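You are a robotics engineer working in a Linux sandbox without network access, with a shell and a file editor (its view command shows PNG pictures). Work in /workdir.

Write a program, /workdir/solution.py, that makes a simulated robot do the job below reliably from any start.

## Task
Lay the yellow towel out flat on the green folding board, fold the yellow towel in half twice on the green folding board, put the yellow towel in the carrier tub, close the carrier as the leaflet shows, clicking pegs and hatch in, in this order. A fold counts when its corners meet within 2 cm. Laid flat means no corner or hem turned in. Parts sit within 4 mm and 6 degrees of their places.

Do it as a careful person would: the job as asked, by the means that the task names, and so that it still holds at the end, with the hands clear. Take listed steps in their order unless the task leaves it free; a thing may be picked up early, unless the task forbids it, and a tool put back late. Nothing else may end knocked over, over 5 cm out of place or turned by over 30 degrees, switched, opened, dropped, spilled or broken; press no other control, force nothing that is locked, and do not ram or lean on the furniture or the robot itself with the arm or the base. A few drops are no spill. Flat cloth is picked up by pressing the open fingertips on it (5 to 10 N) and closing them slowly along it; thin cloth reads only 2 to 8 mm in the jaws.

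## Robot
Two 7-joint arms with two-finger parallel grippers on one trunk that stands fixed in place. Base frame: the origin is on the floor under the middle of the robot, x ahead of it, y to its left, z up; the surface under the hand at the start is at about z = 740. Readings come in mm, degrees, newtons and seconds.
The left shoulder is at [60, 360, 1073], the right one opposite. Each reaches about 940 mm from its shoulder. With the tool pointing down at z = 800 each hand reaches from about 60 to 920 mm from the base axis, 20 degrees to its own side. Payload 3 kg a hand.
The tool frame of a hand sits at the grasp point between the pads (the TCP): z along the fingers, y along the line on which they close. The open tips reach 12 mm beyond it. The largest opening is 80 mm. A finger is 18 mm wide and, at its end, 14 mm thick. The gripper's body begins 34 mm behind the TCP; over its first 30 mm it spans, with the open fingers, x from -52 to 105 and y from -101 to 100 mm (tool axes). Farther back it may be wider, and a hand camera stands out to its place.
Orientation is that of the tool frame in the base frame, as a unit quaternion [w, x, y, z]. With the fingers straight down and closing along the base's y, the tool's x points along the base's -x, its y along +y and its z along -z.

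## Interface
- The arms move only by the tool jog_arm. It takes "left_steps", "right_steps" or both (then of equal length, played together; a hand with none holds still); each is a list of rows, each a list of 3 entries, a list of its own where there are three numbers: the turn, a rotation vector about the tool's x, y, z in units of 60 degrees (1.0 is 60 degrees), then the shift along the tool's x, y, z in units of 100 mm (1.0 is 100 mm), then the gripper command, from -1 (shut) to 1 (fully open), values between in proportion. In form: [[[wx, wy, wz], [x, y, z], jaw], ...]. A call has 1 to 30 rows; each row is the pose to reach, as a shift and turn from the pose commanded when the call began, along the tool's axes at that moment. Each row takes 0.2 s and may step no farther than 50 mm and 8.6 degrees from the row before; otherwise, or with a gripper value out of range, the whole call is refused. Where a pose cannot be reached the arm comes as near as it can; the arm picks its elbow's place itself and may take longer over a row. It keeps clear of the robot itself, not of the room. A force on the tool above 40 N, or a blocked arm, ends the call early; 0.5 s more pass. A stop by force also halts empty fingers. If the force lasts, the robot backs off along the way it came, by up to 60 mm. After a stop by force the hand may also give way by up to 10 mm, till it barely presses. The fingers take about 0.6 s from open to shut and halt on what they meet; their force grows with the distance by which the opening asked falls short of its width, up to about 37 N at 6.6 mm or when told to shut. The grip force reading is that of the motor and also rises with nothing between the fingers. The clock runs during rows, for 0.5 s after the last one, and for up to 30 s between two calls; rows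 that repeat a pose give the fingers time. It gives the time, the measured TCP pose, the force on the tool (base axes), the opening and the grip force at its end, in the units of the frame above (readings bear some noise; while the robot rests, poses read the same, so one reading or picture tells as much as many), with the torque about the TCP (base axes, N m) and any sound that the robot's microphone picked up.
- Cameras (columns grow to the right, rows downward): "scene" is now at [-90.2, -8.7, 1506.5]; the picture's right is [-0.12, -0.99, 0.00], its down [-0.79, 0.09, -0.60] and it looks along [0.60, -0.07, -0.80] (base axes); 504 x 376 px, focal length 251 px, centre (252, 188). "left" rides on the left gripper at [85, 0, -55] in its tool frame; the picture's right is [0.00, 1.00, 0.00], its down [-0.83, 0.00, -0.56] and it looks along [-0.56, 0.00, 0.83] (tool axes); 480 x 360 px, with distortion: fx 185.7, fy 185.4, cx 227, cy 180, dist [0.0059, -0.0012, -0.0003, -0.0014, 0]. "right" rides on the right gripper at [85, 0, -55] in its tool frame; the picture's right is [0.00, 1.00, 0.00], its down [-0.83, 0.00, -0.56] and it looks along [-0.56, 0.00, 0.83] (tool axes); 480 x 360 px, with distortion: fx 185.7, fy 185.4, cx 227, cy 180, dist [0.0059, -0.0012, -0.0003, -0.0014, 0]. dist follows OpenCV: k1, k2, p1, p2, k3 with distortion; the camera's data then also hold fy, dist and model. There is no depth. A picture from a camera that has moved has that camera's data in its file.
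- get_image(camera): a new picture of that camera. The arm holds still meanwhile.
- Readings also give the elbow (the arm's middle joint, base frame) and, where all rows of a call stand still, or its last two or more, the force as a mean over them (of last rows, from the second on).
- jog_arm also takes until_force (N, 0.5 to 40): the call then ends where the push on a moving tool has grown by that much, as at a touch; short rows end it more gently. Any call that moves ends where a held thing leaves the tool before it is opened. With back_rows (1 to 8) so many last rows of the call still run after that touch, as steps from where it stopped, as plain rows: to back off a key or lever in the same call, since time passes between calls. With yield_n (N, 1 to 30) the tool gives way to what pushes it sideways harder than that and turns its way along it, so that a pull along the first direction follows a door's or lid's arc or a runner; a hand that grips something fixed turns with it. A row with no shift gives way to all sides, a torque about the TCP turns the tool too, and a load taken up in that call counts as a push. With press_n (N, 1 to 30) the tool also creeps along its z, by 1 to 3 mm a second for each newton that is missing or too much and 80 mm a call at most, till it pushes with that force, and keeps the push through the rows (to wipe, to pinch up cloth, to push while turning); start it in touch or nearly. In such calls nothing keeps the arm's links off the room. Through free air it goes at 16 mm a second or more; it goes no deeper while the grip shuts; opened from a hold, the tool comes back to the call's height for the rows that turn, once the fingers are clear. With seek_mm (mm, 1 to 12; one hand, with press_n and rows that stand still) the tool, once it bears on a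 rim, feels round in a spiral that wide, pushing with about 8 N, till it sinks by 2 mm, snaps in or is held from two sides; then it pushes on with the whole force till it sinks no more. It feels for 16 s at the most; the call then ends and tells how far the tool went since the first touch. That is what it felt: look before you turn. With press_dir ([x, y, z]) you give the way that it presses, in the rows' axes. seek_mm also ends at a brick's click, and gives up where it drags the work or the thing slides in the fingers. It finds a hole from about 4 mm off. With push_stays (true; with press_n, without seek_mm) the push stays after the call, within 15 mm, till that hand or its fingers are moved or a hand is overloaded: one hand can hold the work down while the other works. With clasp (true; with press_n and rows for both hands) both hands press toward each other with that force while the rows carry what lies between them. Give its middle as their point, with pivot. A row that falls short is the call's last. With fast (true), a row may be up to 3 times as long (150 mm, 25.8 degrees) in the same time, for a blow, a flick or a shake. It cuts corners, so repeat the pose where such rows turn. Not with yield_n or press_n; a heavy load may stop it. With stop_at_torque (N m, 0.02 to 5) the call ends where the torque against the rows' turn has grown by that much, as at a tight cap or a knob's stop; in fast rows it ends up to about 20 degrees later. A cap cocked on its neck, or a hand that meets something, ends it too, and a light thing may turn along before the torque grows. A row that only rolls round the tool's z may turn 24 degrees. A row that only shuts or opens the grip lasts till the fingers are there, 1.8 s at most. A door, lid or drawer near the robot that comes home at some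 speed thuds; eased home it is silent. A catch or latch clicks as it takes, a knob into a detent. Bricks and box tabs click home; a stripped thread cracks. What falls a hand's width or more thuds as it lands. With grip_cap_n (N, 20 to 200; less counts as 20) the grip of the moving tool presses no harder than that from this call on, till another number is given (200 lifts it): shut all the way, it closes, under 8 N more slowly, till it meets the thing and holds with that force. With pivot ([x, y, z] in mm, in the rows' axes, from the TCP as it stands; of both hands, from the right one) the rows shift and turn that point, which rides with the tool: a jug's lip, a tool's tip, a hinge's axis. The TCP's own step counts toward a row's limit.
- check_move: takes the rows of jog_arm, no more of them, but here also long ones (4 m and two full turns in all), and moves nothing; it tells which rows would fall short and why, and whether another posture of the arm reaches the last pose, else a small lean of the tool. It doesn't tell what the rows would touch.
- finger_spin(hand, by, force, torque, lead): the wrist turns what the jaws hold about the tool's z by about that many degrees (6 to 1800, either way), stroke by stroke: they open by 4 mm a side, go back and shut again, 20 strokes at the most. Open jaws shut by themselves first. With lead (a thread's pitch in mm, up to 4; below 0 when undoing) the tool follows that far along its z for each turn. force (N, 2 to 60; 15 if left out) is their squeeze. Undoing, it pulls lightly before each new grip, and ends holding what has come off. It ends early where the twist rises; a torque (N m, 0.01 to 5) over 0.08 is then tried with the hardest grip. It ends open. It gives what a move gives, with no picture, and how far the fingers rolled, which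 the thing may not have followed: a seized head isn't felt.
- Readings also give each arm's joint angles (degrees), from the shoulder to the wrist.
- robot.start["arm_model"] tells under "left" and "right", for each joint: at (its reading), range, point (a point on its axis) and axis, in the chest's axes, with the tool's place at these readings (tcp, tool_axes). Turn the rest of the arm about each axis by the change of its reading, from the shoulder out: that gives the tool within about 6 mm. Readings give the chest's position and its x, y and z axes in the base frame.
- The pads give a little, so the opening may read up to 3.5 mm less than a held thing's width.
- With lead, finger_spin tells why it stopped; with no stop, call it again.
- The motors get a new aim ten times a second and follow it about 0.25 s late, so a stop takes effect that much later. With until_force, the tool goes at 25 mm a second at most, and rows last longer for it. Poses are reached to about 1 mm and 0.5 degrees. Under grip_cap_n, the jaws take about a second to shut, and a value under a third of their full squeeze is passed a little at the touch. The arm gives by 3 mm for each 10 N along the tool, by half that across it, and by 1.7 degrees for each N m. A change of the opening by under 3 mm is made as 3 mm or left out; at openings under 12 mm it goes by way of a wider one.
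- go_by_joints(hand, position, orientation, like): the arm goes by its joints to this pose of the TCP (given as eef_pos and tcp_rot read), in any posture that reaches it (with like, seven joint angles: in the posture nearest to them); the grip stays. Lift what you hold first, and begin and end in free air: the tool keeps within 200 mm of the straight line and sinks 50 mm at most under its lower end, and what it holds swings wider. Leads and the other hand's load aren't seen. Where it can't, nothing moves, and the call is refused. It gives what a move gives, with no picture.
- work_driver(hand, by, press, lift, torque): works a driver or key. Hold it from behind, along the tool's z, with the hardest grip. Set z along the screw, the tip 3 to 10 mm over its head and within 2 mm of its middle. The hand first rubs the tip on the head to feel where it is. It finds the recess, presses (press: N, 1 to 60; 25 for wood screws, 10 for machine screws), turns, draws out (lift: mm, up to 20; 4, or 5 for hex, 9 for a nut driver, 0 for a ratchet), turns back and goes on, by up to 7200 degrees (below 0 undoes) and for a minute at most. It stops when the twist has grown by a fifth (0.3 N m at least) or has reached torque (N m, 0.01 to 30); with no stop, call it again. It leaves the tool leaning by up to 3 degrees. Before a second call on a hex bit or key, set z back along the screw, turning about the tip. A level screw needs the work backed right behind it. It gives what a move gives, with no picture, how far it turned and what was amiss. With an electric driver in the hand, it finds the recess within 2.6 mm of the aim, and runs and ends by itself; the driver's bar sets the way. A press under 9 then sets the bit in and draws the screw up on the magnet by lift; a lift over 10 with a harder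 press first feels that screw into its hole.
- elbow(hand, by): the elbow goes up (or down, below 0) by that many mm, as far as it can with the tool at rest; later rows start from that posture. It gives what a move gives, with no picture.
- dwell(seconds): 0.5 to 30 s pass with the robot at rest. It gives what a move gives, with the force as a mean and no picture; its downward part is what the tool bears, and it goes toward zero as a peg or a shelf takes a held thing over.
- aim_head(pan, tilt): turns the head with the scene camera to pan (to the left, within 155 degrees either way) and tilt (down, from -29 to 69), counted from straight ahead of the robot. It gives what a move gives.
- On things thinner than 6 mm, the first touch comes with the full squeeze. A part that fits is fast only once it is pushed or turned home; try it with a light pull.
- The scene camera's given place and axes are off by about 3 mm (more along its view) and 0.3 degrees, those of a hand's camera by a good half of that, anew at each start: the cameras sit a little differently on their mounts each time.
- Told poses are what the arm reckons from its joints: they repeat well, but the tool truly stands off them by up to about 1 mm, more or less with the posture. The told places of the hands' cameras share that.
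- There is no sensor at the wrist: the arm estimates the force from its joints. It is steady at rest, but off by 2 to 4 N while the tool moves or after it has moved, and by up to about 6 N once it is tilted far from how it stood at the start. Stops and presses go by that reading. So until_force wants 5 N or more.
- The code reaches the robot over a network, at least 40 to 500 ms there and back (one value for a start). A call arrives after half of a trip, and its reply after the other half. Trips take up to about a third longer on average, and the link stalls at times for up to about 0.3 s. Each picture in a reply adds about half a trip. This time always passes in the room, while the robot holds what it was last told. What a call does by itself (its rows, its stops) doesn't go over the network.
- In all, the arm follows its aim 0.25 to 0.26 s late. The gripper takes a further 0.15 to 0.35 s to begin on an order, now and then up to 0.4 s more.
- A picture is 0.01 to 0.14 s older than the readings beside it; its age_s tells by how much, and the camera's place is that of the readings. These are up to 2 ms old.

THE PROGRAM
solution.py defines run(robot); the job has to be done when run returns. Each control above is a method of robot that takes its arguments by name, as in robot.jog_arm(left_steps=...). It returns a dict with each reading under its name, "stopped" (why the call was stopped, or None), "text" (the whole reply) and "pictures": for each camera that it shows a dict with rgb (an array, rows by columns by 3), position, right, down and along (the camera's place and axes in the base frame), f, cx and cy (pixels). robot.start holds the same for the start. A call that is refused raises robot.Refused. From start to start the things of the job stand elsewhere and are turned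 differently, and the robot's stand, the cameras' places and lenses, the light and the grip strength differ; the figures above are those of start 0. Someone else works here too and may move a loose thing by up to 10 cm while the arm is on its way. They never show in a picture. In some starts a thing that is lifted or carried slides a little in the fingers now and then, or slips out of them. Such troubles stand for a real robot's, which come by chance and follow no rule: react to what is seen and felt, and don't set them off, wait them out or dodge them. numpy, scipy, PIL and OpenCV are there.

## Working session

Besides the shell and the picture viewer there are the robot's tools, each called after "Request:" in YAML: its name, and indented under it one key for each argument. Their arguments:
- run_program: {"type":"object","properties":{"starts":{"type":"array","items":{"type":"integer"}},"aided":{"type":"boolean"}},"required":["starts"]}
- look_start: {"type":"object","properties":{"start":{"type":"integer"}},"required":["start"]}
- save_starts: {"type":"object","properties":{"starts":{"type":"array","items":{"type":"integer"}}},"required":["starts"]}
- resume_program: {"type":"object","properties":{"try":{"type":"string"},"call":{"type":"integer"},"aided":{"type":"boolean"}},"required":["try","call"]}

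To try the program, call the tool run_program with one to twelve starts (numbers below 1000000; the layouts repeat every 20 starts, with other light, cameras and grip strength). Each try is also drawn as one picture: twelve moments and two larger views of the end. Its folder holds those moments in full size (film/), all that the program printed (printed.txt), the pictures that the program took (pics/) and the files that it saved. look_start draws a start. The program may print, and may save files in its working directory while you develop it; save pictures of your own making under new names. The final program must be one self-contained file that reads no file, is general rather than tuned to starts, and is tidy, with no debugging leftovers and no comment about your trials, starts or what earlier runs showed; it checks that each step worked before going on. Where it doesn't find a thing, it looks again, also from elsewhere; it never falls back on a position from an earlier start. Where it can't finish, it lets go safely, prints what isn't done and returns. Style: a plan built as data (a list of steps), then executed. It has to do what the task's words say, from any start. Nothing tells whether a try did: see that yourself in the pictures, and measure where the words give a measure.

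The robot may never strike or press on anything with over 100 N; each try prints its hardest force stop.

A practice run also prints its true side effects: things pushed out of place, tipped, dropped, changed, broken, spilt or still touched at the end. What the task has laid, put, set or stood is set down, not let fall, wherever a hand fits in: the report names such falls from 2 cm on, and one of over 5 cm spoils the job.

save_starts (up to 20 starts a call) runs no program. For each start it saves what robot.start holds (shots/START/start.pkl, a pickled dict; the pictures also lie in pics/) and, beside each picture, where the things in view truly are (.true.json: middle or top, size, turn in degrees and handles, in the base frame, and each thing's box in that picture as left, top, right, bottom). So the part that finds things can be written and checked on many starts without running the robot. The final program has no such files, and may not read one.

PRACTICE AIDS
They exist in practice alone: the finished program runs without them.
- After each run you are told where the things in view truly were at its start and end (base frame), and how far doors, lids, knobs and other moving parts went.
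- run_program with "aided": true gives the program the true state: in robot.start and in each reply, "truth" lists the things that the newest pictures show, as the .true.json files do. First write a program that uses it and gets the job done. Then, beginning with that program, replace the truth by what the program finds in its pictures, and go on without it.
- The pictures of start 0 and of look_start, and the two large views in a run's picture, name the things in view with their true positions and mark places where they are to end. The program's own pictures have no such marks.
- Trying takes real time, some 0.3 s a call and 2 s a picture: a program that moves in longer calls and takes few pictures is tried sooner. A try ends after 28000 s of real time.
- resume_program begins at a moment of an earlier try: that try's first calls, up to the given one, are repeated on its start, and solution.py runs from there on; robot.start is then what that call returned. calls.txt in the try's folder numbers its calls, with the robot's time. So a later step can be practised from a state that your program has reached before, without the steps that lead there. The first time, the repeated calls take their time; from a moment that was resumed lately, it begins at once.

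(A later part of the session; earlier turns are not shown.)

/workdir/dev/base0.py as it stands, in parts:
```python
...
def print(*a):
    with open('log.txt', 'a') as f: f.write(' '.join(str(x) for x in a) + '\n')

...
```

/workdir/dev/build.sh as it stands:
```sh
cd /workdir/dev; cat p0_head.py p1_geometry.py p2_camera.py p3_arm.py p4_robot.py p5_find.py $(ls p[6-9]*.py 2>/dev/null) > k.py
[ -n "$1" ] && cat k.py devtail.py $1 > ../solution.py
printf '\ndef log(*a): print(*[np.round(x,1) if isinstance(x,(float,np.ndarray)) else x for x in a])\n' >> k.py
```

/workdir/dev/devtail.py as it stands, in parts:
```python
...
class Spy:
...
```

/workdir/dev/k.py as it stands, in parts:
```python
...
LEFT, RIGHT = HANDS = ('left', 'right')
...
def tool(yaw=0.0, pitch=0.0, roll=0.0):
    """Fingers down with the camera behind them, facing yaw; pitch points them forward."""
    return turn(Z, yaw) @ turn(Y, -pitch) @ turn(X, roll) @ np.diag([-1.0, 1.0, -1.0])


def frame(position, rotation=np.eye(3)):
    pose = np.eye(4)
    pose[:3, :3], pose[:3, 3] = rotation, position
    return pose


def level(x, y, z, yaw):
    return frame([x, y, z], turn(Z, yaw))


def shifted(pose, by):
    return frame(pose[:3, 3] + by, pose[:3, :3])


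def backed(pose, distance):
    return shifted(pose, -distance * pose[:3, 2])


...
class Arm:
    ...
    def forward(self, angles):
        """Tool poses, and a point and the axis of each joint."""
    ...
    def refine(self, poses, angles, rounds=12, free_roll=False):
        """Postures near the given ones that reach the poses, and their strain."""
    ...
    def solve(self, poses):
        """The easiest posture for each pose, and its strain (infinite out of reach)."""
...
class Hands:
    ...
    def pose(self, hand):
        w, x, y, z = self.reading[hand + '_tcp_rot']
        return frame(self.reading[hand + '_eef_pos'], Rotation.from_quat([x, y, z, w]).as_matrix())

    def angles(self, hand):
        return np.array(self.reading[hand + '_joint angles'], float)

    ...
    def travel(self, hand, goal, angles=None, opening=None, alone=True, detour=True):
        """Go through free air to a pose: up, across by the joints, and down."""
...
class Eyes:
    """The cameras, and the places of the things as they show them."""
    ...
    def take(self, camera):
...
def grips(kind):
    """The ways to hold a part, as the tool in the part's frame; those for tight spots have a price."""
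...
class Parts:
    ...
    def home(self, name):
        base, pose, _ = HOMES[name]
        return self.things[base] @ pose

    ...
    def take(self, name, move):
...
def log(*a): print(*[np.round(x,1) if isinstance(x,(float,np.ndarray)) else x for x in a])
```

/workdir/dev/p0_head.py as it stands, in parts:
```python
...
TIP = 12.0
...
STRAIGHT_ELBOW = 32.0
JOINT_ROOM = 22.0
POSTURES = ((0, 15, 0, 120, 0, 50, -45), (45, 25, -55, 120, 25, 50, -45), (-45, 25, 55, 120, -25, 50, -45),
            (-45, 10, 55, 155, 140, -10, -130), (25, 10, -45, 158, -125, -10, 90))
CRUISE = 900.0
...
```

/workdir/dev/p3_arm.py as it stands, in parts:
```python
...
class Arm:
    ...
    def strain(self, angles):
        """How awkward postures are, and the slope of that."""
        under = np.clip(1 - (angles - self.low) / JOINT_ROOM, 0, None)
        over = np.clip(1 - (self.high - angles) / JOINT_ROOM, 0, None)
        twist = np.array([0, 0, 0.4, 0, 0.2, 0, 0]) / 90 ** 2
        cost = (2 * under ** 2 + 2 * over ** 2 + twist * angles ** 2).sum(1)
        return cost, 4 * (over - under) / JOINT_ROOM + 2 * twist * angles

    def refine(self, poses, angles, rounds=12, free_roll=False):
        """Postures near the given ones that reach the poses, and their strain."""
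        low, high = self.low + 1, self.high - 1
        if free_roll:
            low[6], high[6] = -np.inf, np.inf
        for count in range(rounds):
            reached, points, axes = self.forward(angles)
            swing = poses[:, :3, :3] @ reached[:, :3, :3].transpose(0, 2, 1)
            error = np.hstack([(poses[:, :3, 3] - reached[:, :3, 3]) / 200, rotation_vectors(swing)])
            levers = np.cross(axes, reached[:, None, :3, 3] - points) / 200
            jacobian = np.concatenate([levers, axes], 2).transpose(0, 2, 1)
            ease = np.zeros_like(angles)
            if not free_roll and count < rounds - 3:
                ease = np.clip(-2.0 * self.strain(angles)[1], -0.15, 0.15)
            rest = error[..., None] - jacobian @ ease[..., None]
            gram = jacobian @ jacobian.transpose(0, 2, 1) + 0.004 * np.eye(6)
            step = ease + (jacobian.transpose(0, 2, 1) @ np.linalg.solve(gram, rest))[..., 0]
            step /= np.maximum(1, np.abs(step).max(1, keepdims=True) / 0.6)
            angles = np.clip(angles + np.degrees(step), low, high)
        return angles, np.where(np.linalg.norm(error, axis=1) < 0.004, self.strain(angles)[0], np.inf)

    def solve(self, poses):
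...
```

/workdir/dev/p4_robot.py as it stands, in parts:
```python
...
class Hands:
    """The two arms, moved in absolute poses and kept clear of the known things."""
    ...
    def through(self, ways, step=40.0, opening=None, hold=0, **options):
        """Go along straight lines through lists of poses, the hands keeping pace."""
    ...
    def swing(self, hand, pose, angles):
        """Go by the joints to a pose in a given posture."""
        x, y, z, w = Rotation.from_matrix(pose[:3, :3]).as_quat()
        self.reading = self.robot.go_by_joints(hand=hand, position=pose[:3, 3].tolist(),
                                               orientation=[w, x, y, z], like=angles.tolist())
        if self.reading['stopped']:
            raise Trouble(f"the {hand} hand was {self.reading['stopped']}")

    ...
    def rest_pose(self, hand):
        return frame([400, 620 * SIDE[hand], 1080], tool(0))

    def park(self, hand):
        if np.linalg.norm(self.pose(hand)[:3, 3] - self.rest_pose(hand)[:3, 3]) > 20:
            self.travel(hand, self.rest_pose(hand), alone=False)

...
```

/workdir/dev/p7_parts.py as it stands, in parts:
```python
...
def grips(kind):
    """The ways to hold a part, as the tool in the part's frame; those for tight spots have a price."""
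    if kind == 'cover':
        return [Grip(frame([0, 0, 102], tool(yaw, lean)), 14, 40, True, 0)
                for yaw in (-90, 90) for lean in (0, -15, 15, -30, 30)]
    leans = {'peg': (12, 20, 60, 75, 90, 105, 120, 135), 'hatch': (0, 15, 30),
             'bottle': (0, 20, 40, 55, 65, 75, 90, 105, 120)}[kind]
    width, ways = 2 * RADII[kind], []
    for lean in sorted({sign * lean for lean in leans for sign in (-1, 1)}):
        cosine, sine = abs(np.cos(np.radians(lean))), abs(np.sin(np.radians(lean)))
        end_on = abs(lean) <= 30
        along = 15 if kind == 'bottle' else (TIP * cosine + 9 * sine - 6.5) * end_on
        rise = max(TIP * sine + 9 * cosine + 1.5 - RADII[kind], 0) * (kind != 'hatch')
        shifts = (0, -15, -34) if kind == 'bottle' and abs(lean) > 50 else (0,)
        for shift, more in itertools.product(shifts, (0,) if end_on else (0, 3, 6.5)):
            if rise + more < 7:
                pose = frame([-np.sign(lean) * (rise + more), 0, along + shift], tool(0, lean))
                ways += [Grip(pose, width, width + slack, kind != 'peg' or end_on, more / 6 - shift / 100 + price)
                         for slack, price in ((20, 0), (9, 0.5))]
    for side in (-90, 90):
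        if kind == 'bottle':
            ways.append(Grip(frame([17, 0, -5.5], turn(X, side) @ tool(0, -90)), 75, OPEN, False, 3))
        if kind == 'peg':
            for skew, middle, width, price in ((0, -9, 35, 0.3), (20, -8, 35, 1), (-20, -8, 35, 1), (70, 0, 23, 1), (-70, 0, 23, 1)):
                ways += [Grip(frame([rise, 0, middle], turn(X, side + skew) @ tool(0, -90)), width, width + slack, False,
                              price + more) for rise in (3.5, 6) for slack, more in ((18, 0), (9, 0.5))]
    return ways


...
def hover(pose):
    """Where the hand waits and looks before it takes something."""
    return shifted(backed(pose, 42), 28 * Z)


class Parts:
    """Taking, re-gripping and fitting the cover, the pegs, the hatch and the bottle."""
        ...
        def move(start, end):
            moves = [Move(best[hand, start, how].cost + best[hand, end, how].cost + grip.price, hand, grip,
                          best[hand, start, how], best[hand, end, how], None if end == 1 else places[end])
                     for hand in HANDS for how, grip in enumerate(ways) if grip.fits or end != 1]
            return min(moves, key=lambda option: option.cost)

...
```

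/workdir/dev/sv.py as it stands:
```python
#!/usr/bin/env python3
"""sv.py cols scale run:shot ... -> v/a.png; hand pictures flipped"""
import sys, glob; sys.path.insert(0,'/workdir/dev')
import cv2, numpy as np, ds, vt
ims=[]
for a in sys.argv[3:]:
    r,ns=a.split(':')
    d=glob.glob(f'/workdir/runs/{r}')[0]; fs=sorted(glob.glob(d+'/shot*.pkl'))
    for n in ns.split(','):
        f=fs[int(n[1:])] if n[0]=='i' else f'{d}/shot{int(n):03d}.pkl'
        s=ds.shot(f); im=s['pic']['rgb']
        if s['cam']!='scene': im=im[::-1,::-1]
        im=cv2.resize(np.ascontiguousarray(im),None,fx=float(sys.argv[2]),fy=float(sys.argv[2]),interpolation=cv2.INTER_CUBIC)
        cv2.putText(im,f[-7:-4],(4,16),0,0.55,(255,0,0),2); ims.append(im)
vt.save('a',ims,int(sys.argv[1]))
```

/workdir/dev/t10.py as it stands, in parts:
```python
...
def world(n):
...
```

```bash
cd /workdir; cut -c1-520 runs/019*/log.txt
```

```text
#1 t2 go_ l [399.,619.8,1080.5] F [0,1,1] op 80.0 g 0 J [-36,-21,-1,140,-1,62,-37]  
right [400.,327.,963.] [3.4,-0.,-9.4] {'stopped': None, 'every row is in reach': ''} every row is in reach
right [400.,327.,858.] [3.4,-0.,-9.4] {'stopped': None, 'every row is in reach': ''} every row is in reach
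right [340.,327.,963.] [3.4,-0.,-9.4] {'stopped': None, 'every row is in reach': ''} every row is in reach
right [340.,327.,858.] [3.4,-0.,-9.4] {'stopped': None, 'every row is in reach': ''} every row is in reach
right [298.,327.,963.] [3.4,-0.,-9.4] {'stopped': None, 'right hand would fall short': 'row 1 (row 1: the arm would meet the other arm; short by 18.0 mm and 6.0 degrees; no clear posture reaches the last pose from here; it does with the tool turned by [14.0, 0.0, 5.0] degrees about the base axes)'} right hand would fall short: row 1 (row 1: the arm would meet the other arm; short by 18.0 mm and 6.0 degrees; no clear posture reaches the last pose from here; it does with the tool turned by [14.0, 0.0, 5.0] degrees ab
right [298.,327.,858.] [3.4,-0.,-9.4] {'stopped': None, 'right hand would fall short': 'row 1 (row 1: the arm would meet the other arm; short by 10.0 mm and 3.0 degrees; no clear posture reaches the last pose from here; it does with the tool turned by [14.0, 0.0, 5.0] degrees about the base axes)'} right hand would fall short: row 1 (row 1: the arm would meet the other arm; short by 10.0 mm and 3.0 degrees; no clear posture reaches the last pose from here; it does with the tool turned by [14.0, 0.0, 5.0] degrees ab
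#2 t7 go_ r [399.7,326.6,962.7] F [0,1,-1] op 80.0 g 0 J [62,42,7,75,-28,58,-99]  
[177.0, -113.1, 1252.1] [28.8, 340.1, 1397.0]
#3 go_by_joints REFUSED it found no way there; nothing moved
#4 go_by_joints REFUSED it found no way there; nothing moved
#5 go_by_joints REFUSED it found no way there; nothing moved
#6 t11 jog r [331.1,327.2,963.5] F [1,1,-2] op 80.0 g 0 J [35,51,55,80,-63,73,-80]  
#7 t12 jog r [327.6,327.6,963.5] F [1,1,-2] op 80.0 g 0 J [35,51,55,80,-63,73,-80]  
    | right hand out of reach, approached as far as the arm can: row 1 (row 1: the arm would meet the other arm; short by 18.0 mm and 0.0 degrees)
#8 t12 jog r [327.8,327.6,963.4] F [1,1,-2] op 80.0 g 0 J [35,51,55,80,-63,73,-80]  
    | right hand out of reach, approached as far as the arm can: row 1 (row 1: the arm would meet the other arm; short by 30.0 mm and 0.0 degrees)
#9 t13 jog r [327.8,327.6,963.5] F [1,1,-2] op 80.0 g 0 J [35,51,55,80,-63,73,-80]  
    | right hand out of reach, approached as far as the arm can: row 1 (row 1: the arm would meet the other arm; short by 24.0 mm and 0.0 degrees)
#10 t14 jog r [327.7,327.6,963.5] F [1,1,-2] op 80.0 g 0 J [35,51,55,80,-63,73,-80]  
    | right hand out of reach, approached as far as the arm can: row 1 (row 1: the arm would meet the other arm; short by 34.0 mm and 0.0 degrees)
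#11 t15 jog r [327.8,327.6,963.5] F [1,1,-2] op 80.0 g 0 J [35,51,55,80,-63,73,-80]  
    | right hand out of reach, approached as far as the arm can: row 1 (row 1: the arm would meet the other arm; short by 30.0 mm and 0.0 degrees)
```

```bash
cd /workdir/dev; sed -i 's/return frame(\[400, 620 \* SIDE\[hand\], 1080\], tool(0))/return frame([110, 730 * SIDE[hand], 1080], tool(80 * SIDE[hand]))/' p4_robot.py; cat > d4.py <<'E'
def run(robot):
    robot = Spy(robot)
    H = Hands(robot); E = Eyes(robot, H)
    H.park(LEFT); H.park(RIGHT); E.take('scene'); E.take('left'); E.take('right')
    for x, y in ((400, 327), (348, 378), (298, 228), (298, 278), (298, 328), (398, 428), (298, 428), (348, 328)):
        g = frame([x, y, 963], tool(180, -20))
        (a,), (s,) = H.arms[RIGHT].solve([g])
        log('goal', x, y, s)
        if not np.isfinite(s): continue
        try: H.swing(RIGHT, g, a)
        except robot.Refused: H.through({RIGHT: [g]})
        H.through({RIGHT: [frame([x, y, 880], g[:3, :3]), g]})
E
sh build.sh d4.py
```

```text
(no output)
```

Request:
run_program:
  starts: [7]

```text
start 7: the program ran to its end; ended at 30 s after 20 calls; force stops 0; side effects: none; picture: runs/020_start7/film.png
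truly, at the start (base frame, mm): yellow towel middle [544.0, 105.0, 764.0], its own corners [[680.0, -28.0, 759.0], [665.0, 276.0, 759.0], [504.0, 137.0, 764.0], [422.0, -29.0, 759.0]], 77% lying open; green folding board top [526.0, 98.0, 756.0], turned 89.0 degrees; carrier tub top [548.0, 428.0, 744.0], turned -90.0 degrees; carrier cover middle [616.0, -346.0, 795.0], turned -83.0 degrees; drinking bottle middle [783.0, 76.0, 757.0], turned -34.0 degrees; cover peg middle [781.0, 198.0, 750.0], turned -135.0 degrees; cover peg middle [772.0, 418.0, 750.0], turned 138.0 degrees; feeding hatch middle [764.0, -99.0, 776.0], turned 103.0 degrees; carrier tub middle [548.0, 428.0, 771.0], turned -90.0 degrees; green folding board middle [526.0, 98.0, 748.0], turned -91.0 degrees; peg block middle [735.0, 313.0, 751.0], turned -90.0 degrees; bottle block middle [757.0, -67.0, 757.0], turned -77.0 degrees
truly, at the end (base frame, mm): yellow towel middle [544.0, 105.0, 764.0], its own corners [[680.0, -28.0, 759.0], [665.0, 276.0, 759.0], [504.0, 137.0, 764.0], [422.0, -29.0, 759.0]], 77% lying open; green folding board top [526.0, 98.0, 756.0], turned 89.0 degrees; carrier tub top [548.0, 428.0, 744.0], turned -90.0 degrees; carrier cover middle [616.0, -346.0, 795.0], turned -83.0 degrees; feeding hatch middle [764.0, -99.0, 776.0], turned 103.0 degrees; carrier tub middle [548.0, 428.0, 771.0], turned -90.0 degrees; green folding board middle [526.0, 98.0, 748.0], turned -91.0 degrees; peg block middle [735.0, 313.0, 751.0], turned -90.0 degrees
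```

```bash
cd /workdir; cut -c1-200 runs/020*/log.txt; python3 dev/sv.py 3 1 020_start7:i0,i1,i2
```

```text
#1 t3 go_ l [109.4,730.2,1079.9] F [3,-2,0] op 80.0 g 0 J [-80,-32,-2,148,-2,63,-1]  
#2 t7 go_ r [109.5,-729.5,1080.1] F [0,1,-1] op 80.0 g 0 J [-80,-32,-3,148,-1,63,-1]  
#3 picture scene
#4 picture left
#5 picture right
goal 400 327 0.0
#6 t13 go_ r [399.1,326.8,962.6] F [-1,2,0] op 80.0 g 0 J [62,42,7,75,-28,58,-99]  
#7 t15 jog r [400.5,326.7,963.1] F [0,0,-2] op 80.0 g 0 J [63,42,6,75,-26,58,-100]  
goal 348 378 0.0
#8 go_by_joints REFUSED it found no way there; nothing moved
#9 t17 jog r [374.4,352.8,963.4] F [-1,2,-1] op 80.0 g 0 J [44,54,44,66,-57,72,-88]  
    | right hand out of reach, approached as far as the arm can: row 2 (row 2: the arm would meet the other arm; short by 37.0 mm and 0.0 degrees)
#10 t18 jog r [374.5,352.7,963.3] F [-1,2,-1] op 80.0 g 0 J [44,54,43,66,-57,72,-88]  
    | right hand out of reach, approached as far as the arm can: row 1 (row 1: the arm would meet the other arm; short by 30.0 mm and 0.0 degrees)
goal 298 228 0.0
#11 t20 go_ r [298.1,228.1,963.1] F [0,2,-1] op 80.0 g 0 J [67,19,5,111,-29,47,-89]  
#12 t22 jog r [298.,227.7,962.8] F [-2,0,0] op 80.0 g 0 J [65,19,7,112,-30,46,-89]  
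goal 298 278 0.0
#13 t23 go_ r [297.1,277.8,962.9] F [-1,0,0] op 80.0 g 0 J [69,27,5,99,-28,51,-90]  
#14 t24 jog r [298.1,278.4,946.3] F [-2,1,-1] op 80.0 g 0 J [69,28,5,100,-29,50,-89]  
    | right hand out of reach, approached as far as the arm can: row 1 (row 1: the arm would meet the other arm; short by 10.0 mm and 0.0 degrees)
goal 298 328 0.0
#15 go_by_joints REFUSED it found no way there; nothing moved
#16 t25 jog r [298.3,278.2,945.8] F [-1,1,-1] op 80.0 g 0 J [69,28,5,100,-29,50,-89]  
    | right hand out of reach, approached as far as the arm can: row 1 (row 1: the arm would meet the other arm; short by 26.0 mm and 0.0 degrees)
#17 t26 jog r [298.2,278.2,945.8] F [-1,1,-1] op 80.0 g 0 J [69,28,5,100,-29,50,-89]  
    | right hand out of reach, approached as far as the arm can: row 1 (row 1: the arm would meet the other arm; short by 28.0 mm and 0.0 degrees)
goal 398 428 inf
goal 298 428 inf
goal 348 328 0.0
#18 go_by_joints REFUSED it found no way there; nothing moved
#19 t28 jog r [348.1,326.8,963.] F [-1,2,-1] op 80.0 g 0 J [50,42,30,80,-44,63,-88]  
#20 t30 jog r [348.3,328.8,962.4] F [0,2,-2] op 80.0 g 0 J [44,45,39,79,-51,66,-84]  
```

View /workdir/v/a.png

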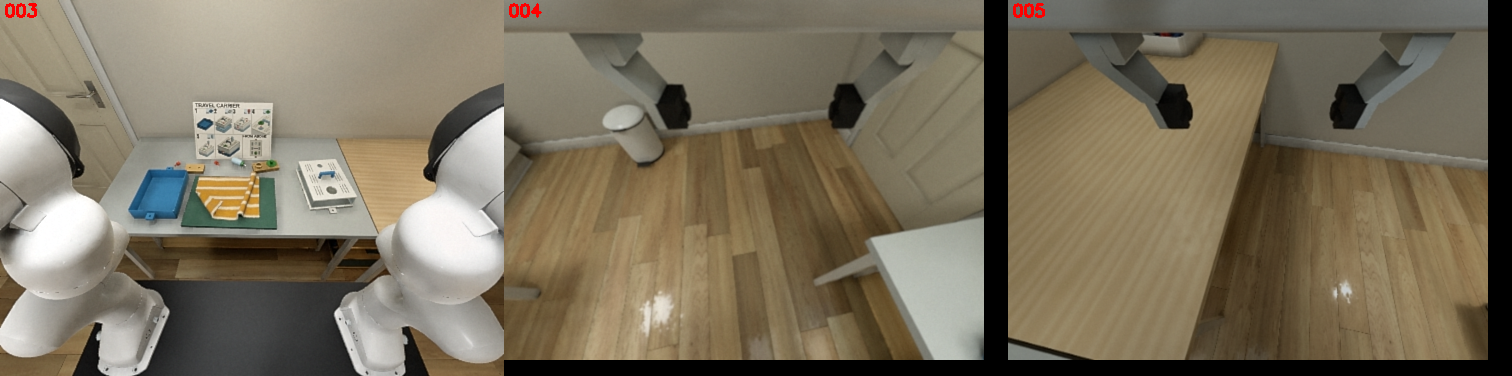

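```bash
cd /workdir/dev; sed -i 's/frame(\[110, 730 \* SIDE\[hand\], 1080\], tool(80 \* SIDE\[hand\]))/frame([160, 960 * SIDE[hand], 1080], tool(80 * SIDE[hand]))/' p4_robot.py; sed -i 's/; E.take(.left.); E.take(.right.)//; s/(398, 428), (298, 428), (348, 328))/(348, 328), (270, 328), (298, 378), (330, 428))/' d4.py; sh build.sh d4.py
```

```text
(no output)
```

Request:
run_program:
  starts: [7]

```text
start 7: the program ran to its end; ended at 36 s after 24 calls; force stops 0; side effects: none; picture: runs/021_start7/film.png
truly, at the start (base frame, mm): yellow towel middle [544.0, 105.0, 764.0], its own corners [[680.0, -28.0, 759.0], [665.0, 276.0, 759.0], [504.0, 137.0, 764.0], [422.0, -29.0, 759.0]], 77% lying open; green folding board top [526.0, 98.0, 756.0], turned 89.0 degrees; carrier tub top [548.0, 428.0, 744.0], turned -90.0 degrees; carrier cover middle [616.0, -346.0, 795.0], turned -83.0 degrees; drinking bottle middle [783.0, 76.0, 757.0], turned -34.0 degrees; cover peg middle [781.0, 198.0, 750.0], turned -135.0 degrees; cover peg middle [772.0, 418.0, 750.0], turned 138.0 degrees; feeding hatch middle [764.0, -99.0, 776.0], turned 103.0 degrees; carrier tub middle [548.0, 428.0, 771.0], turned -90.0 degrees; green folding board middle [526.0, 98.0, 748.0], turned -91.0 degrees; peg block middle [735.0, 313.0, 751.0], turned -90.0 degrees; bottle block middle [757.0, -67.0, 757.0], turned -77.0 degrees
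truly, at the end (base frame, mm): yellow towel middle [544.0, 105.0, 764.0], its own corners [[680.0, -28.0, 759.0], [665.0, 276.0, 759.0], [504.0, 137.0, 764.0], [422.0, -29.0, 759.0]], 77% lying open; green folding board top [526.0, 98.0, 756.0], turned 89.0 degrees; carrier tub top [548.0, 428.0, 744.0], turned -90.0 degrees; carrier cover middle [616.0, -346.0, 795.0], turned -83.0 degrees; drinking bottle middle [783.0, 76.0, 757.0], turned -34.0 degrees; cover peg middle [781.0, 198.0, 750.0], turned -135.0 degrees; cover peg middle [772.0, 418.0, 750.0], turned 138.0 degrees; feeding hatch middle [764.0, -99.0, 776.0], turned 103.0 degrees; carrier tub middle [548.0, 428.0, 771.0], turned -90.0 degrees; green folding board middle [526.0, 98.0, 748.0], turned -91.0 degrees
```

```bash
cd /workdir; cut -c1-150 runs/021*/log.txt
```

```text
#1 t3 go_ l [159.6,960.3,1080.] F [2,-1,0] op 80.0 g 0 J [-70,10,-11,104,2,66,-2]  
#2 t8 go_ r [160.2,-960.,1079.9] F [0,1,-1] op 80.0 g 0 J [-75,10,-6,104,1,66,-2]  
#3 picture scene
goal 400 327 0.0
#4 t13 go_ r [400.3,327.3,962.3] F [0,1,0] op 80.0 g 0 J [63,42,7,74,-27,58,-100]  
#5 t16 jog r [399.1,326.8,963.5] F [-1,2,-1] op 80.0 g 0 J [62,42,8,75,-28,58,-99]  
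goal 348 378 0.0
#6 go_by_joints REFUSED it found no way there; nothing moved
#7 t18 jog r [366.,361.1,963.6] F [0,2,-1] op 80.0 g 0 J [38,66,66,63,-78,84,-84]  
    | right hand out of reach, approached as far as the arm can: row 2 (row 2: the arm would meet the other arm; short by 24.0 mm and 0.0 degrees)
#8 t19 jog r [365.9,361.,963.3] F [0,2,-1] op 80.0 g 0 J [38,66,66,63,-78,84,-84]  
    | right hand out of reach, approached as far as the arm can: row 1 (row 1: the arm would meet the other arm; short by 29.0 mm and 0.0 degrees)
goal 298 228 0.0
#9 t22 go_ r [297.8,228.5,963.1] F [-2,0,0] op 80.0 g 0 J [67,19,5,111,-29,47,-89]  
#10 t24 jog r [298.3,227.2,963.] F [0,2,-1] op 80.0 g 0 J [65,19,7,111,-29,47,-89]  
goal 298 278 0.0
#11 t25 go_ r [297.9,278.7,962.3] F [-1,1,-1] op 80.0 g 0 J [68,27,6,99,-28,52,-90]  
#12 t26 jog r [298.1,277.8,940.2] F [-1,2,-1] op 80.0 g 0 J [69,29,5,100,-29,49,-88]  
    | right hand out of reach, approached as far as the arm can: row 1 (row 1: the arm would meet the other arm; short by 5.0 mm and 0.0 degrees)
goal 298 328 0.0
#13 go_by_joints REFUSED it found no way there; nothing moved
#14 t27 jog r [298.3,277.9,940.] F [-1,2,-2] op 80.0 g 0 J [69,29,5,100,-29,49,-88]  
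    | right hand out of reach, approached as far as the arm can: row 1 (row 1: the arm would meet the other arm; short by 28.0 mm and 0.0 degrees)
#15 t28 jog r [298.2,277.8,940.] F [-1,2,-1] op 80.0 g 0 J [69,29,5,100,-29,49,-88]  
    | right hand out of reach, approached as far as the arm can: row 1 (row 1: the arm would meet the other arm; short by 39.0 mm and 0.0 degrees)
goal 348 328 0.0
#16 go_by_joints REFUSED it found no way there; nothing moved
#17 t29 jog r [326.6,304.1,951.2] F [-1,1,-1] op 80.0 g 0 J [59,35,16,90,-35,56,-88]  
    | stopped in row 2 (left hand): the arm was blocked (arm near the other arm); the commanded pose is now the measured one
#18 t32 jog r [345.5,327.5,963.8] F [-2,2,-2] op 80.0 g 0 J [46,44,36,80,-48,65,-85]  
goal 270 328 0.0
#19 go_by_joints REFUSED it found no way there; nothing moved
#20 t33 jog r [316.3,328.2,963.2] F [-1,2,-1] op 80.0 g 0 J [39,47,48,82,-58,70,-80]  
    | right hand out of reach, approached as far as the arm can: row 1 (row 1: the arm would meet the other arm; short by 8.0 mm and 0.0 degrees)
#21 t34 jog r [315.9,328.1,963.3] F [-2,1,-2] op 80.0 g 0 J [39,47,48,82,-58,70,-80]  
    | right hand out of reach, approached as far as the arm can: row 1 (row 1: the arm would meet the other arm; short by 32.0 mm and 0.0 degrees)
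goal 298 378 0.0
#22 go_by_joints REFUSED it found no way there; nothing moved
#23 t35 jog r [315.9,328.1,963.3] F [-2,1,-2] op 80.0 g 0 J [39,47,48,82,-58,70,-80]  
    | right hand out of reach, approached as far as the arm can: row 1 (row 1: the arm would meet the other arm; short by 26.0 mm and 0.0 degrees)
#24 t36 jog r [315.9,328.1,963.3] F [-2,1,-2] op 80.0 g 0 J [39,47,48,82,-58,70,-80]  
    | right hand out of reach, approached as far as the arm can: row 1 (row 1: the arm would meet the other arm; short by 33.0 mm and 0.0 degrees)
goal 330 428 inf
```

```bash
cd /workdir/dev; sh build.sh; cat > t21.py <<'E'
from t10 import *
np.set_printoptions(precision=0,suppress=True,linewidth=200)
H,E,P=world(7); A=H.arms[RIGHT]; L=H.arms[LEFT]
def segd(a,b,c,d):
    p=np.linspace(a,b,60)[:,None]; q=np.linspace(c,d,60)[None]; D=np.linalg.norm(p-q,axis=2); i,j=np.unravel_index(D.argmin(),D.shape); return round(D.min()),round(i/59,2),round(j/59,2)
for l,rs in (([-70,10,-11,104,2,66,-2],([38,66,66,63,-78,84,-84],[69,29,5,100,-29,49,-88],[39,47,48,82,-58,70,-80],[59,35,16,90,-35,56,-88],[68,27,6,99,-28,52,-90],[63,42,7,74,-27,58,-100])),([-36,-21,-1,140,-1,62,-37],([35,51,55,80,-63,73,-80],)),([-80,-32,-2,148,-2,63,-1],([44,54,44,66,-57,72,-88],[69,28,5,100,-29,50,-89]))):
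    _,lp,la=L.forward(np.array([l],float)); lp=lp[0]; print('left',lp[[0,1,3]], la[0,1]*10)
    for r in rs:
        T,p,_=A.forward(np.array([r],float)); p=p[0]
        print(r,'elbow',p[3],'wrist',p[4],p[6],'fore-shoulder',segd(p[3],p[4],lp[1],lp[1]),'fore-upper',segd(p[3],p[4],lp[1],lp[3]),'wrist-sh',segd(p[4],T[0,:3,3],lp[1],lp[1]))
print(A.low,A.high)
E
python3 t21.py
```

```text
left [[  60.  360. 1073.]
 [  60.  360. 1073.]
 [  91.  492. 1370.]] [-9.  3.  0.]
[38, 66, 66, 63, -78, 84, -84] elbow [ 252. -114. 1171.] wrist [ 298.  275. 1159.] [ 327.  361. 1054.] fore-shoulder (267, np.float64(1.0), np.float64(0.0)) fore-upper (259, np.float64(1.0), np.float64(0.2)) wrist-sh (264, np.float64(0.17), np.float64(0.0))
[69, 29, 5, 100, -29, 49, -88] elbow [ 134. -147. 1310.] wrist [ 227.  191. 1133.] [ 260.  279. 1031.] fore-shoulder (245, np.float64(1.0), np.float64(0.0)) fore-upper (245, np.float64(1.0), np.float64(0.0)) wrist-sh (236, np.float64(0.31), np.float64(0.0))
[39, 47, 48, 82, -58, 70, -80] elbow [ 230. -143. 1248.] wrist [ 265.  238. 1160.] [ 288.  323. 1053.] fore-shoulder (254, np.float64(1.0), np.float64(0.0)) fore-upper (249, np.float64(1.0), np.float64(0.15)) wrist-sh (244, np.float64(0.31), np.float64(0.0))
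[59, 35, 16, 90, -35, 56, -88] elbow [ 167. -137. 1287.] wrist [ 257.  217. 1142.] [ 291.  303. 1039.] fore-shoulder (253, np.float64(1.0), np.float64(0.0)) fore-upper (252, np.float64(1.0), np.float64(0.07)) wrist-sh (247, np.float64(0.24), np.float64(0.0))
[68, 27, 6, 99, -28, 52, -90] elbow [ 133. -156. 1318.] wrist [ 229.  191. 1160.] [ 265.  278. 1058.] fore-shoulder (254, np.float64(1.0), np.float64(0.0)) fore-upper (253, np.float64(1.0), np.float64(0.08)) wrist-sh (239, np.float64(0.39), np.float64(0.0))
[63, 42, 7, 74, -27, 58, -100] elbow [ 175. -113. 1253.] wrist [ 309.  244. 1161.] [ 358.  334. 1067.] fore-shoulder (288, np.float64(1.0), np.float64(0.0)) fore-upper (283, np.float64(1.0), np.float64(0.17)) wrist-sh (287, np.float64(0.12), np.float64(0.0))
left [[  60.  360. 1073.]
 [  60.  360. 1073.]
 [  30.  340. 1398.]] [-6.  8.  0.]
[35, 51, 55, 80, -63, 73, -80] elbow [ 247. -147. 1235.] wrist [ 277.  239. 1166.] [ 299.  326. 1060.] fore-shoulder (266, np.float64(1.0), np.float64(0.0)) fore-upper (254, np.float64(1.0), np.float64(0.24)) wrist-sh (255, np.float64(0.34), np.float64(0.0))
left [[  60.  360. 1073.]
 [  60.  360. 1073.]
 [  40.  264. 1385.]] [-10.   2.   0.]
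[44, 54, 44, 66, -57, 72, -88] elbow [ 229. -117. 1211.] wrist [ 307.  265. 1162.] [ 341.  354. 1062.] fore-shoulder (280, np.float64(1.0), np.float64(0.0)) fore-upper (262, np.float64(1.0), np.float64(0.31)) wrist-sh (277, np.float64(0.19), np.float64(0.0))
[69, 28, 5, 100, -29, 50, -89] elbow [ 132. -151. 1314.] wrist [ 227.  190. 1143.] [ 261.  277. 1041.] fore-shoulder (248, np.float64(1.0), np.float64(0.0)) fore-upper (224, np.float64(1.0), np.float64(0.32)) wrist-sh (237, np.float64(0.34), np.float64(0.0))
[-164.  -99. -164.   32. -164.  -33. -209.] [164.  99. 164. 174. 164. 179. 119.]
```

```bash
cd /workdir/dev; python3 - <<'E'
s=open('p3_arm.py').read()
s=s.replace("""        return angles, np.where(np.linalg.norm(error, axis=1) < 0.004, self.strain(angles)[0], np.inf)
""","""        apart = np.linalg.norm(points[:, 4] - self.points[1] * [1, -1, 1], axis=1) - OTHER_SHOULDER_ROOM
        reaches = (np.linalg.norm(error, axis=1) < 0.004) & (apart > 0)
        return angles, np.where(reaches, self.strain(angles)[0] + np.clip(1 - apart / 25, 0, 1) ** 2, np.inf)
""")
open('p3_arm.py','w').write(s)
s=open('p0_head.py').read()
s=s.replace("JOINT_ROOM = 22.0\n","JOINT_ROOM = 22.0\nOTHER_SHOULDER_ROOM = 275.0\n")
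open('p0_head.py','w').write(s)
E
sh build.sh; cat > t22.py <<'E'
from t10 import *
H,E,P=world(2)
for x,y in ((448,228),(448,278),(448,328),(448,428),(498,228),(498,278),(498,328),(498,378),(548,228),(548,278),(548,428),(598,378),(598,428)):
    H.things.clear(); H.things['tub']=level(x,y,740,0); H.things['cover']=level(x,y,793,0); ways=[g for g in grips('peg') if g.fits and not g.price]
    b=P.reaches('peg near',[P.home('peg near')]*2,ways); print(x,y,end=' ')
    for hand in HANDS:
        r=min((b[hand,1,h] for h in range(len(ways))),key=lambda r:r.cost)
        print(hand[0],'%.1f'%r.cost,*([] if r.pose is None else [(r.pose[:3,2]*10).round().astype(int),'cam',round(r.pose[0,0]),r.angles.round().astype(int).tolist()]),end=' | ')
    print()
E
python3 t22.py
```

```text
448 228 l 2.4 [  2   0 -10] cam 1 [139, 20, -116, 159, -144, -23, -10] | r 0.6 [  2   0 -10] cam 1 [31, 35, 43, 109, -48, 49, -78] | 
448 278 l 2.8 [ 3  0 -9] cam -1 [21, -16, 25, 170, 143, -13, -99] | r inf | 
448 328 l 2.6 [  2   0 -10] cam 1 [-31, -16, 30, 164, -154, -19, -25] | r inf | 
448 428 l 2.3 [ 3  0 -9] cam 1 [-22, -17, -21, 171, -143, -12, -77] | r inf | 
498 228 l 1.4 [ 3  0 -9] cam 1 [137, 18, -116, 157, -143, -15, -12] | r 0.1 [ 3  0 -9] cam 1 [67, 28, 1, 110, -31, 38, -88] | 
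498 278 l 1.9 [ 3  0 -9] cam 1 [145, 16, -137, 162, -142, -12, -26] | r 0.6 [  2   0 -10] cam 1 [35, 45, 41, 93, -49, 56, -84] | 
498 328 l 2.4 [  2   0 -10] cam 1 [-97, 14, 119, 159, 134, -23, 64] | r inf | 
498 378 l inf | r inf | 
548 228 l 1.3 [ 3  0 -9] cam -1 [78, 3, -40, 150, 138, -16, -102] | r 0.1 [ 3  0 -9] cam 1 [62, 31, 2, 105, -31, 38, -93] | 
548 278 l 1.2 [ 3  0 -9] cam 1 [116, 12, -110, 153, -142, -14, -28] | r 0.1 [ 3  0 -9] cam 1 [64, 38, 2, 93, -29, 44, -94] | 
548 428 l 0.9 [ 3  0 -9] cam 1 [18, -3, -42, 153, -149, -13, -54] | r inf | 
598 378 l 0.8 [ 3  0 -9] cam 1 [41, 5, -54, 145, -146, -15, -44] | r inf | 
598 428 l 0.7 [ 3  0 -9] cam 1 [1, 5, -23, 144, -144, -16, -55] | r inf | 
```

```bash
cd /workdir/dev; cat > t23.py <<'E'
from t10 import *
H,E,P=world(2); A=H.arms[LEFT]; rng=np.random.default_rng(0)
for x,y in ((302,228),(302,278),(302,328),(302,428),(352,328),(352,378),(402,428)):
    out=[]
    for lean in (8,12,20):
      for g in (tool(0,lean),tool(180,-lean)):
        pose=frame([x-3,y,818],g); S=rng.uniform(A.low,A.high,(300,7)); S[:,3]=rng.uniform(140,170,300); S[:,1]=rng.uniform(-40,60,300)
        a,s=A.refine(np.tile(pose,(300,1,1)),S,50); a2,s2=A.refine(np.tile(shifted(pose,60*Z),(300,1,1)),a,12); s=np.maximum(s,s2); i=s.argmin(); _,s0=A.solve([pose])
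        out.append((round(s[i],2),lean,round(g[0,0]),a[i].round().astype(int).tolist(),round(s0[0],1)))
    print(x,y,*sorted(out)[:2], 'lean20',sorted(o for o in out if o[1]==20)[0])
E
python3 t23.py | sed 's/np.float64//g'
```

```text
302 228 ((1.19), 12, -1, [94, 8, -40, 164, 116, -5, -61], (0.7)) ((1.28), 12, 1, [76, 9, -28, 158, 142, -8, 85], (0.8)) lean20 ((1.41), 20, 1, [-33, -1, 53, 166, -129, 7, -32], (1.3))
302 278 ((1.36), 12, -1, [82, 7, -44, 162, 145, -5, -107], (1.1)) ((1.37), 12, 1, [83, 7, -45, 162, 144, -4, 75], (1.1)) lean20 ((1.61), 20, 1, [-14, -2, 26, 167, -147, 6, -22], (1.7))
302 328 ((1.45), 12, -1, [76, 4, -52, 164, 148, -3, -124], (1.9)) ((1.45), 12, 1, [76, 4, -52, 164, 148, -3, 56], (1.3)) lean20 ((2.46), 20, -1, [-58, -18, 94, 171, 144, 10, -106], (2.4))
302 428 ((1.38), 12, 1, [-82, 6, 48, 163, -145, -4, -69], (1.2)) ((1.61), 12, -1, [62, 0, -61, 168, 125, 0, -124], (1.2)) lean20 ((1.94), 20, 1, [5, -2, -14, 167, 152, 6, 19], (3.3))
352 328 ((1.12), 12, 1, [57, 7, -30, 163, 116, -2, 91], (0.6)) ((1.12), 20, 1, [-68, 7, 61, 162, -145, 6, -44], (2.6)) lean20 ((1.12), 20, 1, [-68, 7, 61, 162, -145, 6, -44], (2.6))
352 378 ((1.12), 12, 1, [-33, 6, 12, 161, -123, -4, -79], (0.6)) ((1.16), 12, -1, [0, 6, 12, 160, 127, -5, -115], (0.6)) lean20 ((1.17), 20, -1, [77, 9, -66, 162, 144, 6, -132], (inf))
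402 428 ((0.57), 20, 1, [-72, 16, 44, 152, -139, 1, -72], (0.5)) ((0.73), 20, -1, [-94, 23, 60, 157, -123, 9, 84], (0.5)) lean20 ((0.57), 20, 1, [-72, 16, 44, 152, -139, 1, -72], (0.5))
```

```bash
cd /workdir/dev; python3 - <<'E'
s=open('p0_head.py').read()
s=s.replace("(25, 10, -45, 158, -125, -10, 90))","(25, 10, -45, 158, -125, -10, 90),\n            (-60, 8, 50, 160, -140, 0, -60), (60, 8, -50, 160, 140, 0, -100))")
open('p0_head.py','w').write(s)
s=open('p7_parts.py').read()
s=s.replace("    return shifted(backed(pose, 42), 28 * Z)","    return shifted(pose, 65 * Z) if pose[2, 2] < -0.85 else shifted(backed(pose, 42), 28 * Z)")
s=s.replace("(TIP * cosine + 9 * sine - 6.5) * end_on","(TIP * cosine + 9 * sine - 5.5) * end_on")
open('p7_parts.py','w').write(s)
E
sh build.sh; python3 t22.py
cat > d4.py <<'E'
def run(robot):
    robot = Spy(robot)
    H = Hands(robot); E = Eyes(robot, H); P = Parts(H, E)
    for x, y in ((448,228),(448,278),(448,328),(448,428),(498,278),(498,328),(498,378),(548,428)):
        H.things['tub'] = level(x, y, 740, 0); H.things['cover'] = level(x, y, 793, 0); ways = [g for g in grips('peg') if g.fits and not g.price]
        b = P.reaches('peg near', [P.home('peg near')] * 2, ways)
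        for hand in HANDS:
            r = min((b[hand, 1, h] for h in range(len(ways))), key=lambda r: r.cost)
            if r.pose is None: continue
            log('goal', x, y, hand, r.cost, r.pose[:3, 3])
            try:
                H.travel(hand, hover(r.pose), r.angles, 20)
                H.move(hand, r.pose, step=10); H.move(hand, hover(r.pose))
            except Trouble as t: log(t)
E
sh build.sh d4.py
```

```text
448 228 l 1.7 [ 3  0 -9] cam 1 [4, -10, 48, 162, 143, -15, 87] | r 0.3 [ 3  0 -9] cam 1 [36, 34, 39, 110, -55, 50, -72] | 
448 278 l 1.8 [  2   0 -10] cam 1 [62, -10, -27, 162, 146, -20, 66] | r inf | 
448 328 l 2.0 [  2   0 -10] cam 1 [51, -13, -28, 164, 146, -19, 54] | r inf | 
448 428 l 1.8 [  2   0 -10] cam 1 [-61, -11, 29, 163, -144, -20, -65] | r inf | 
498 228 l 1.4 [ 3  0 -9] cam 1 [-51, -19, 68, 157, -132, -16, -26] | r 0.1 [ 3  0 -9] cam 1 [66, 29, 1, 109, -31, 38, -89] | 
498 278 l 1.5 [ 3  0 -9] cam 1 [1, -7, 33, 159, 142, -12, 70] | r 0.4 [ 3  0 -9] cam 1 [39, 43, 37, 94, -55, 55, -78] | 
498 328 l 1.9 [  2   0 -10] cam 1 [-72, -13, 68, 155, -143, -21, -37] | r 1.4 [  2   0 -10] cam 1 [43, 53, 38, 78, -48, 61, -87] | 
498 378 l 1.6 [  2   0 -10] cam 1 [-80, -10, 64, 156, -144, -21, -49] | r inf | 
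548 228 l 0.7 [ 3  0 -9] cam 1 [65, 5, -29, 146, 144, -16, 70] | r 0.1 [ 3  0 -9] cam 1 [61, 32, 2, 104, -31, 38, -94] | 
548 278 l 0.7 [ 3  0 -9] cam 1 [77, 1, -49, 151, 142, -14, 64] | r 0.1 [ 3  0 -9] cam 1 [63, 39, 3, 91, -29, 44, -95] | 
548 428 l 0.6 [ 3  0 -9] cam 1 [-28, 0, 2, 152, -140, -13, -64] | r inf | 
598 378 l 0.8 [ 3  0 -9] cam 1 [31, 7, -44, 143, -145, -15, -44] | r inf | 
598 428 l 0.7 [ 3  0 -9] cam 1 [0, 7, -20, 141, -144, -16, -53] | r inf | 
```

Request:
run_program:
  starts: [2]

```text
start 2: the program ran to its end; ended at 143 s after 63 calls; force stops 0; side effects: none; picture: runs/022_start2/film.png
truly, at the start (base frame, mm): yellow towel middle [579.0, 70.0, 764.0], its own corners [[714.0, -64.0, 759.0], [702.0, 240.0, 759.0], [539.0, 103.0, 764.0], [456.0, -63.0, 759.0]], 78% lying open; green folding board top [588.0, 98.0, 756.0], turned 90.0 degrees; carrier tub top [598.0, 428.0, 744.0], turned -90.0 degrees; carrier cover middle [598.0, -237.0, 795.0], turned -90.0 degrees; drinking bottle middle [780.0, 149.0, 757.0], turned 172.0 degrees; cover peg middle [837.0, 356.0, 750.0], turned -93.0 degrees; cover peg middle [813.0, 236.0, 750.0], turned -111.0 degrees; feeding hatch middle [791.0, -150.0, 776.0], turned 93.0 degrees; carrier tub middle [598.0, 428.0, 771.0], turned -90.0 degrees; green folding board middle [588.0, 98.0, 748.0], turned -90.0 degrees; bottle block middle [790.0, -117.0, 757.0], turned -87.0 degrees; peg block middle [785.0, 313.0, 751.0], turned -90.0 degrees
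truly, at the end (base frame, mm): yellow towel middle [579.0, 70.0, 764.0], its own corners [[714.0, -64.0, 759.0], [702.0, 240.0, 759.0], [539.0, 103.0, 764.0], [456.0, -63.0, 759.0]], 78% lying open; green folding board top [588.0, 98.0, 756.0], turned 90.0 degrees; carrier tub top [598.0, 428.0, 744.0], turned -90.0 degrees; carrier cover middle [538.0, -262.0, 795.0], turned -90.0 degrees; drinking bottle middle [780.0, 149.0, 757.0], turned 172.0 degrees; cover peg middle [837.0, 356.0, 750.0], turned -93.0 degrees; cover peg middle [813.0, 236.0, 750.0], turned -111.0 degrees; feeding hatch middle [791.0, -150.0, 776.0], turned 93.0 degrees; carrier tub middle [598.0, 428.0, 771.0], turned -90.0 degrees; green folding board middle [588.0, 98.0, 748.0], turned -90.0 degrees; peg block middle [785.0, 313.0, 751.0], turned -90.0 degrees
```

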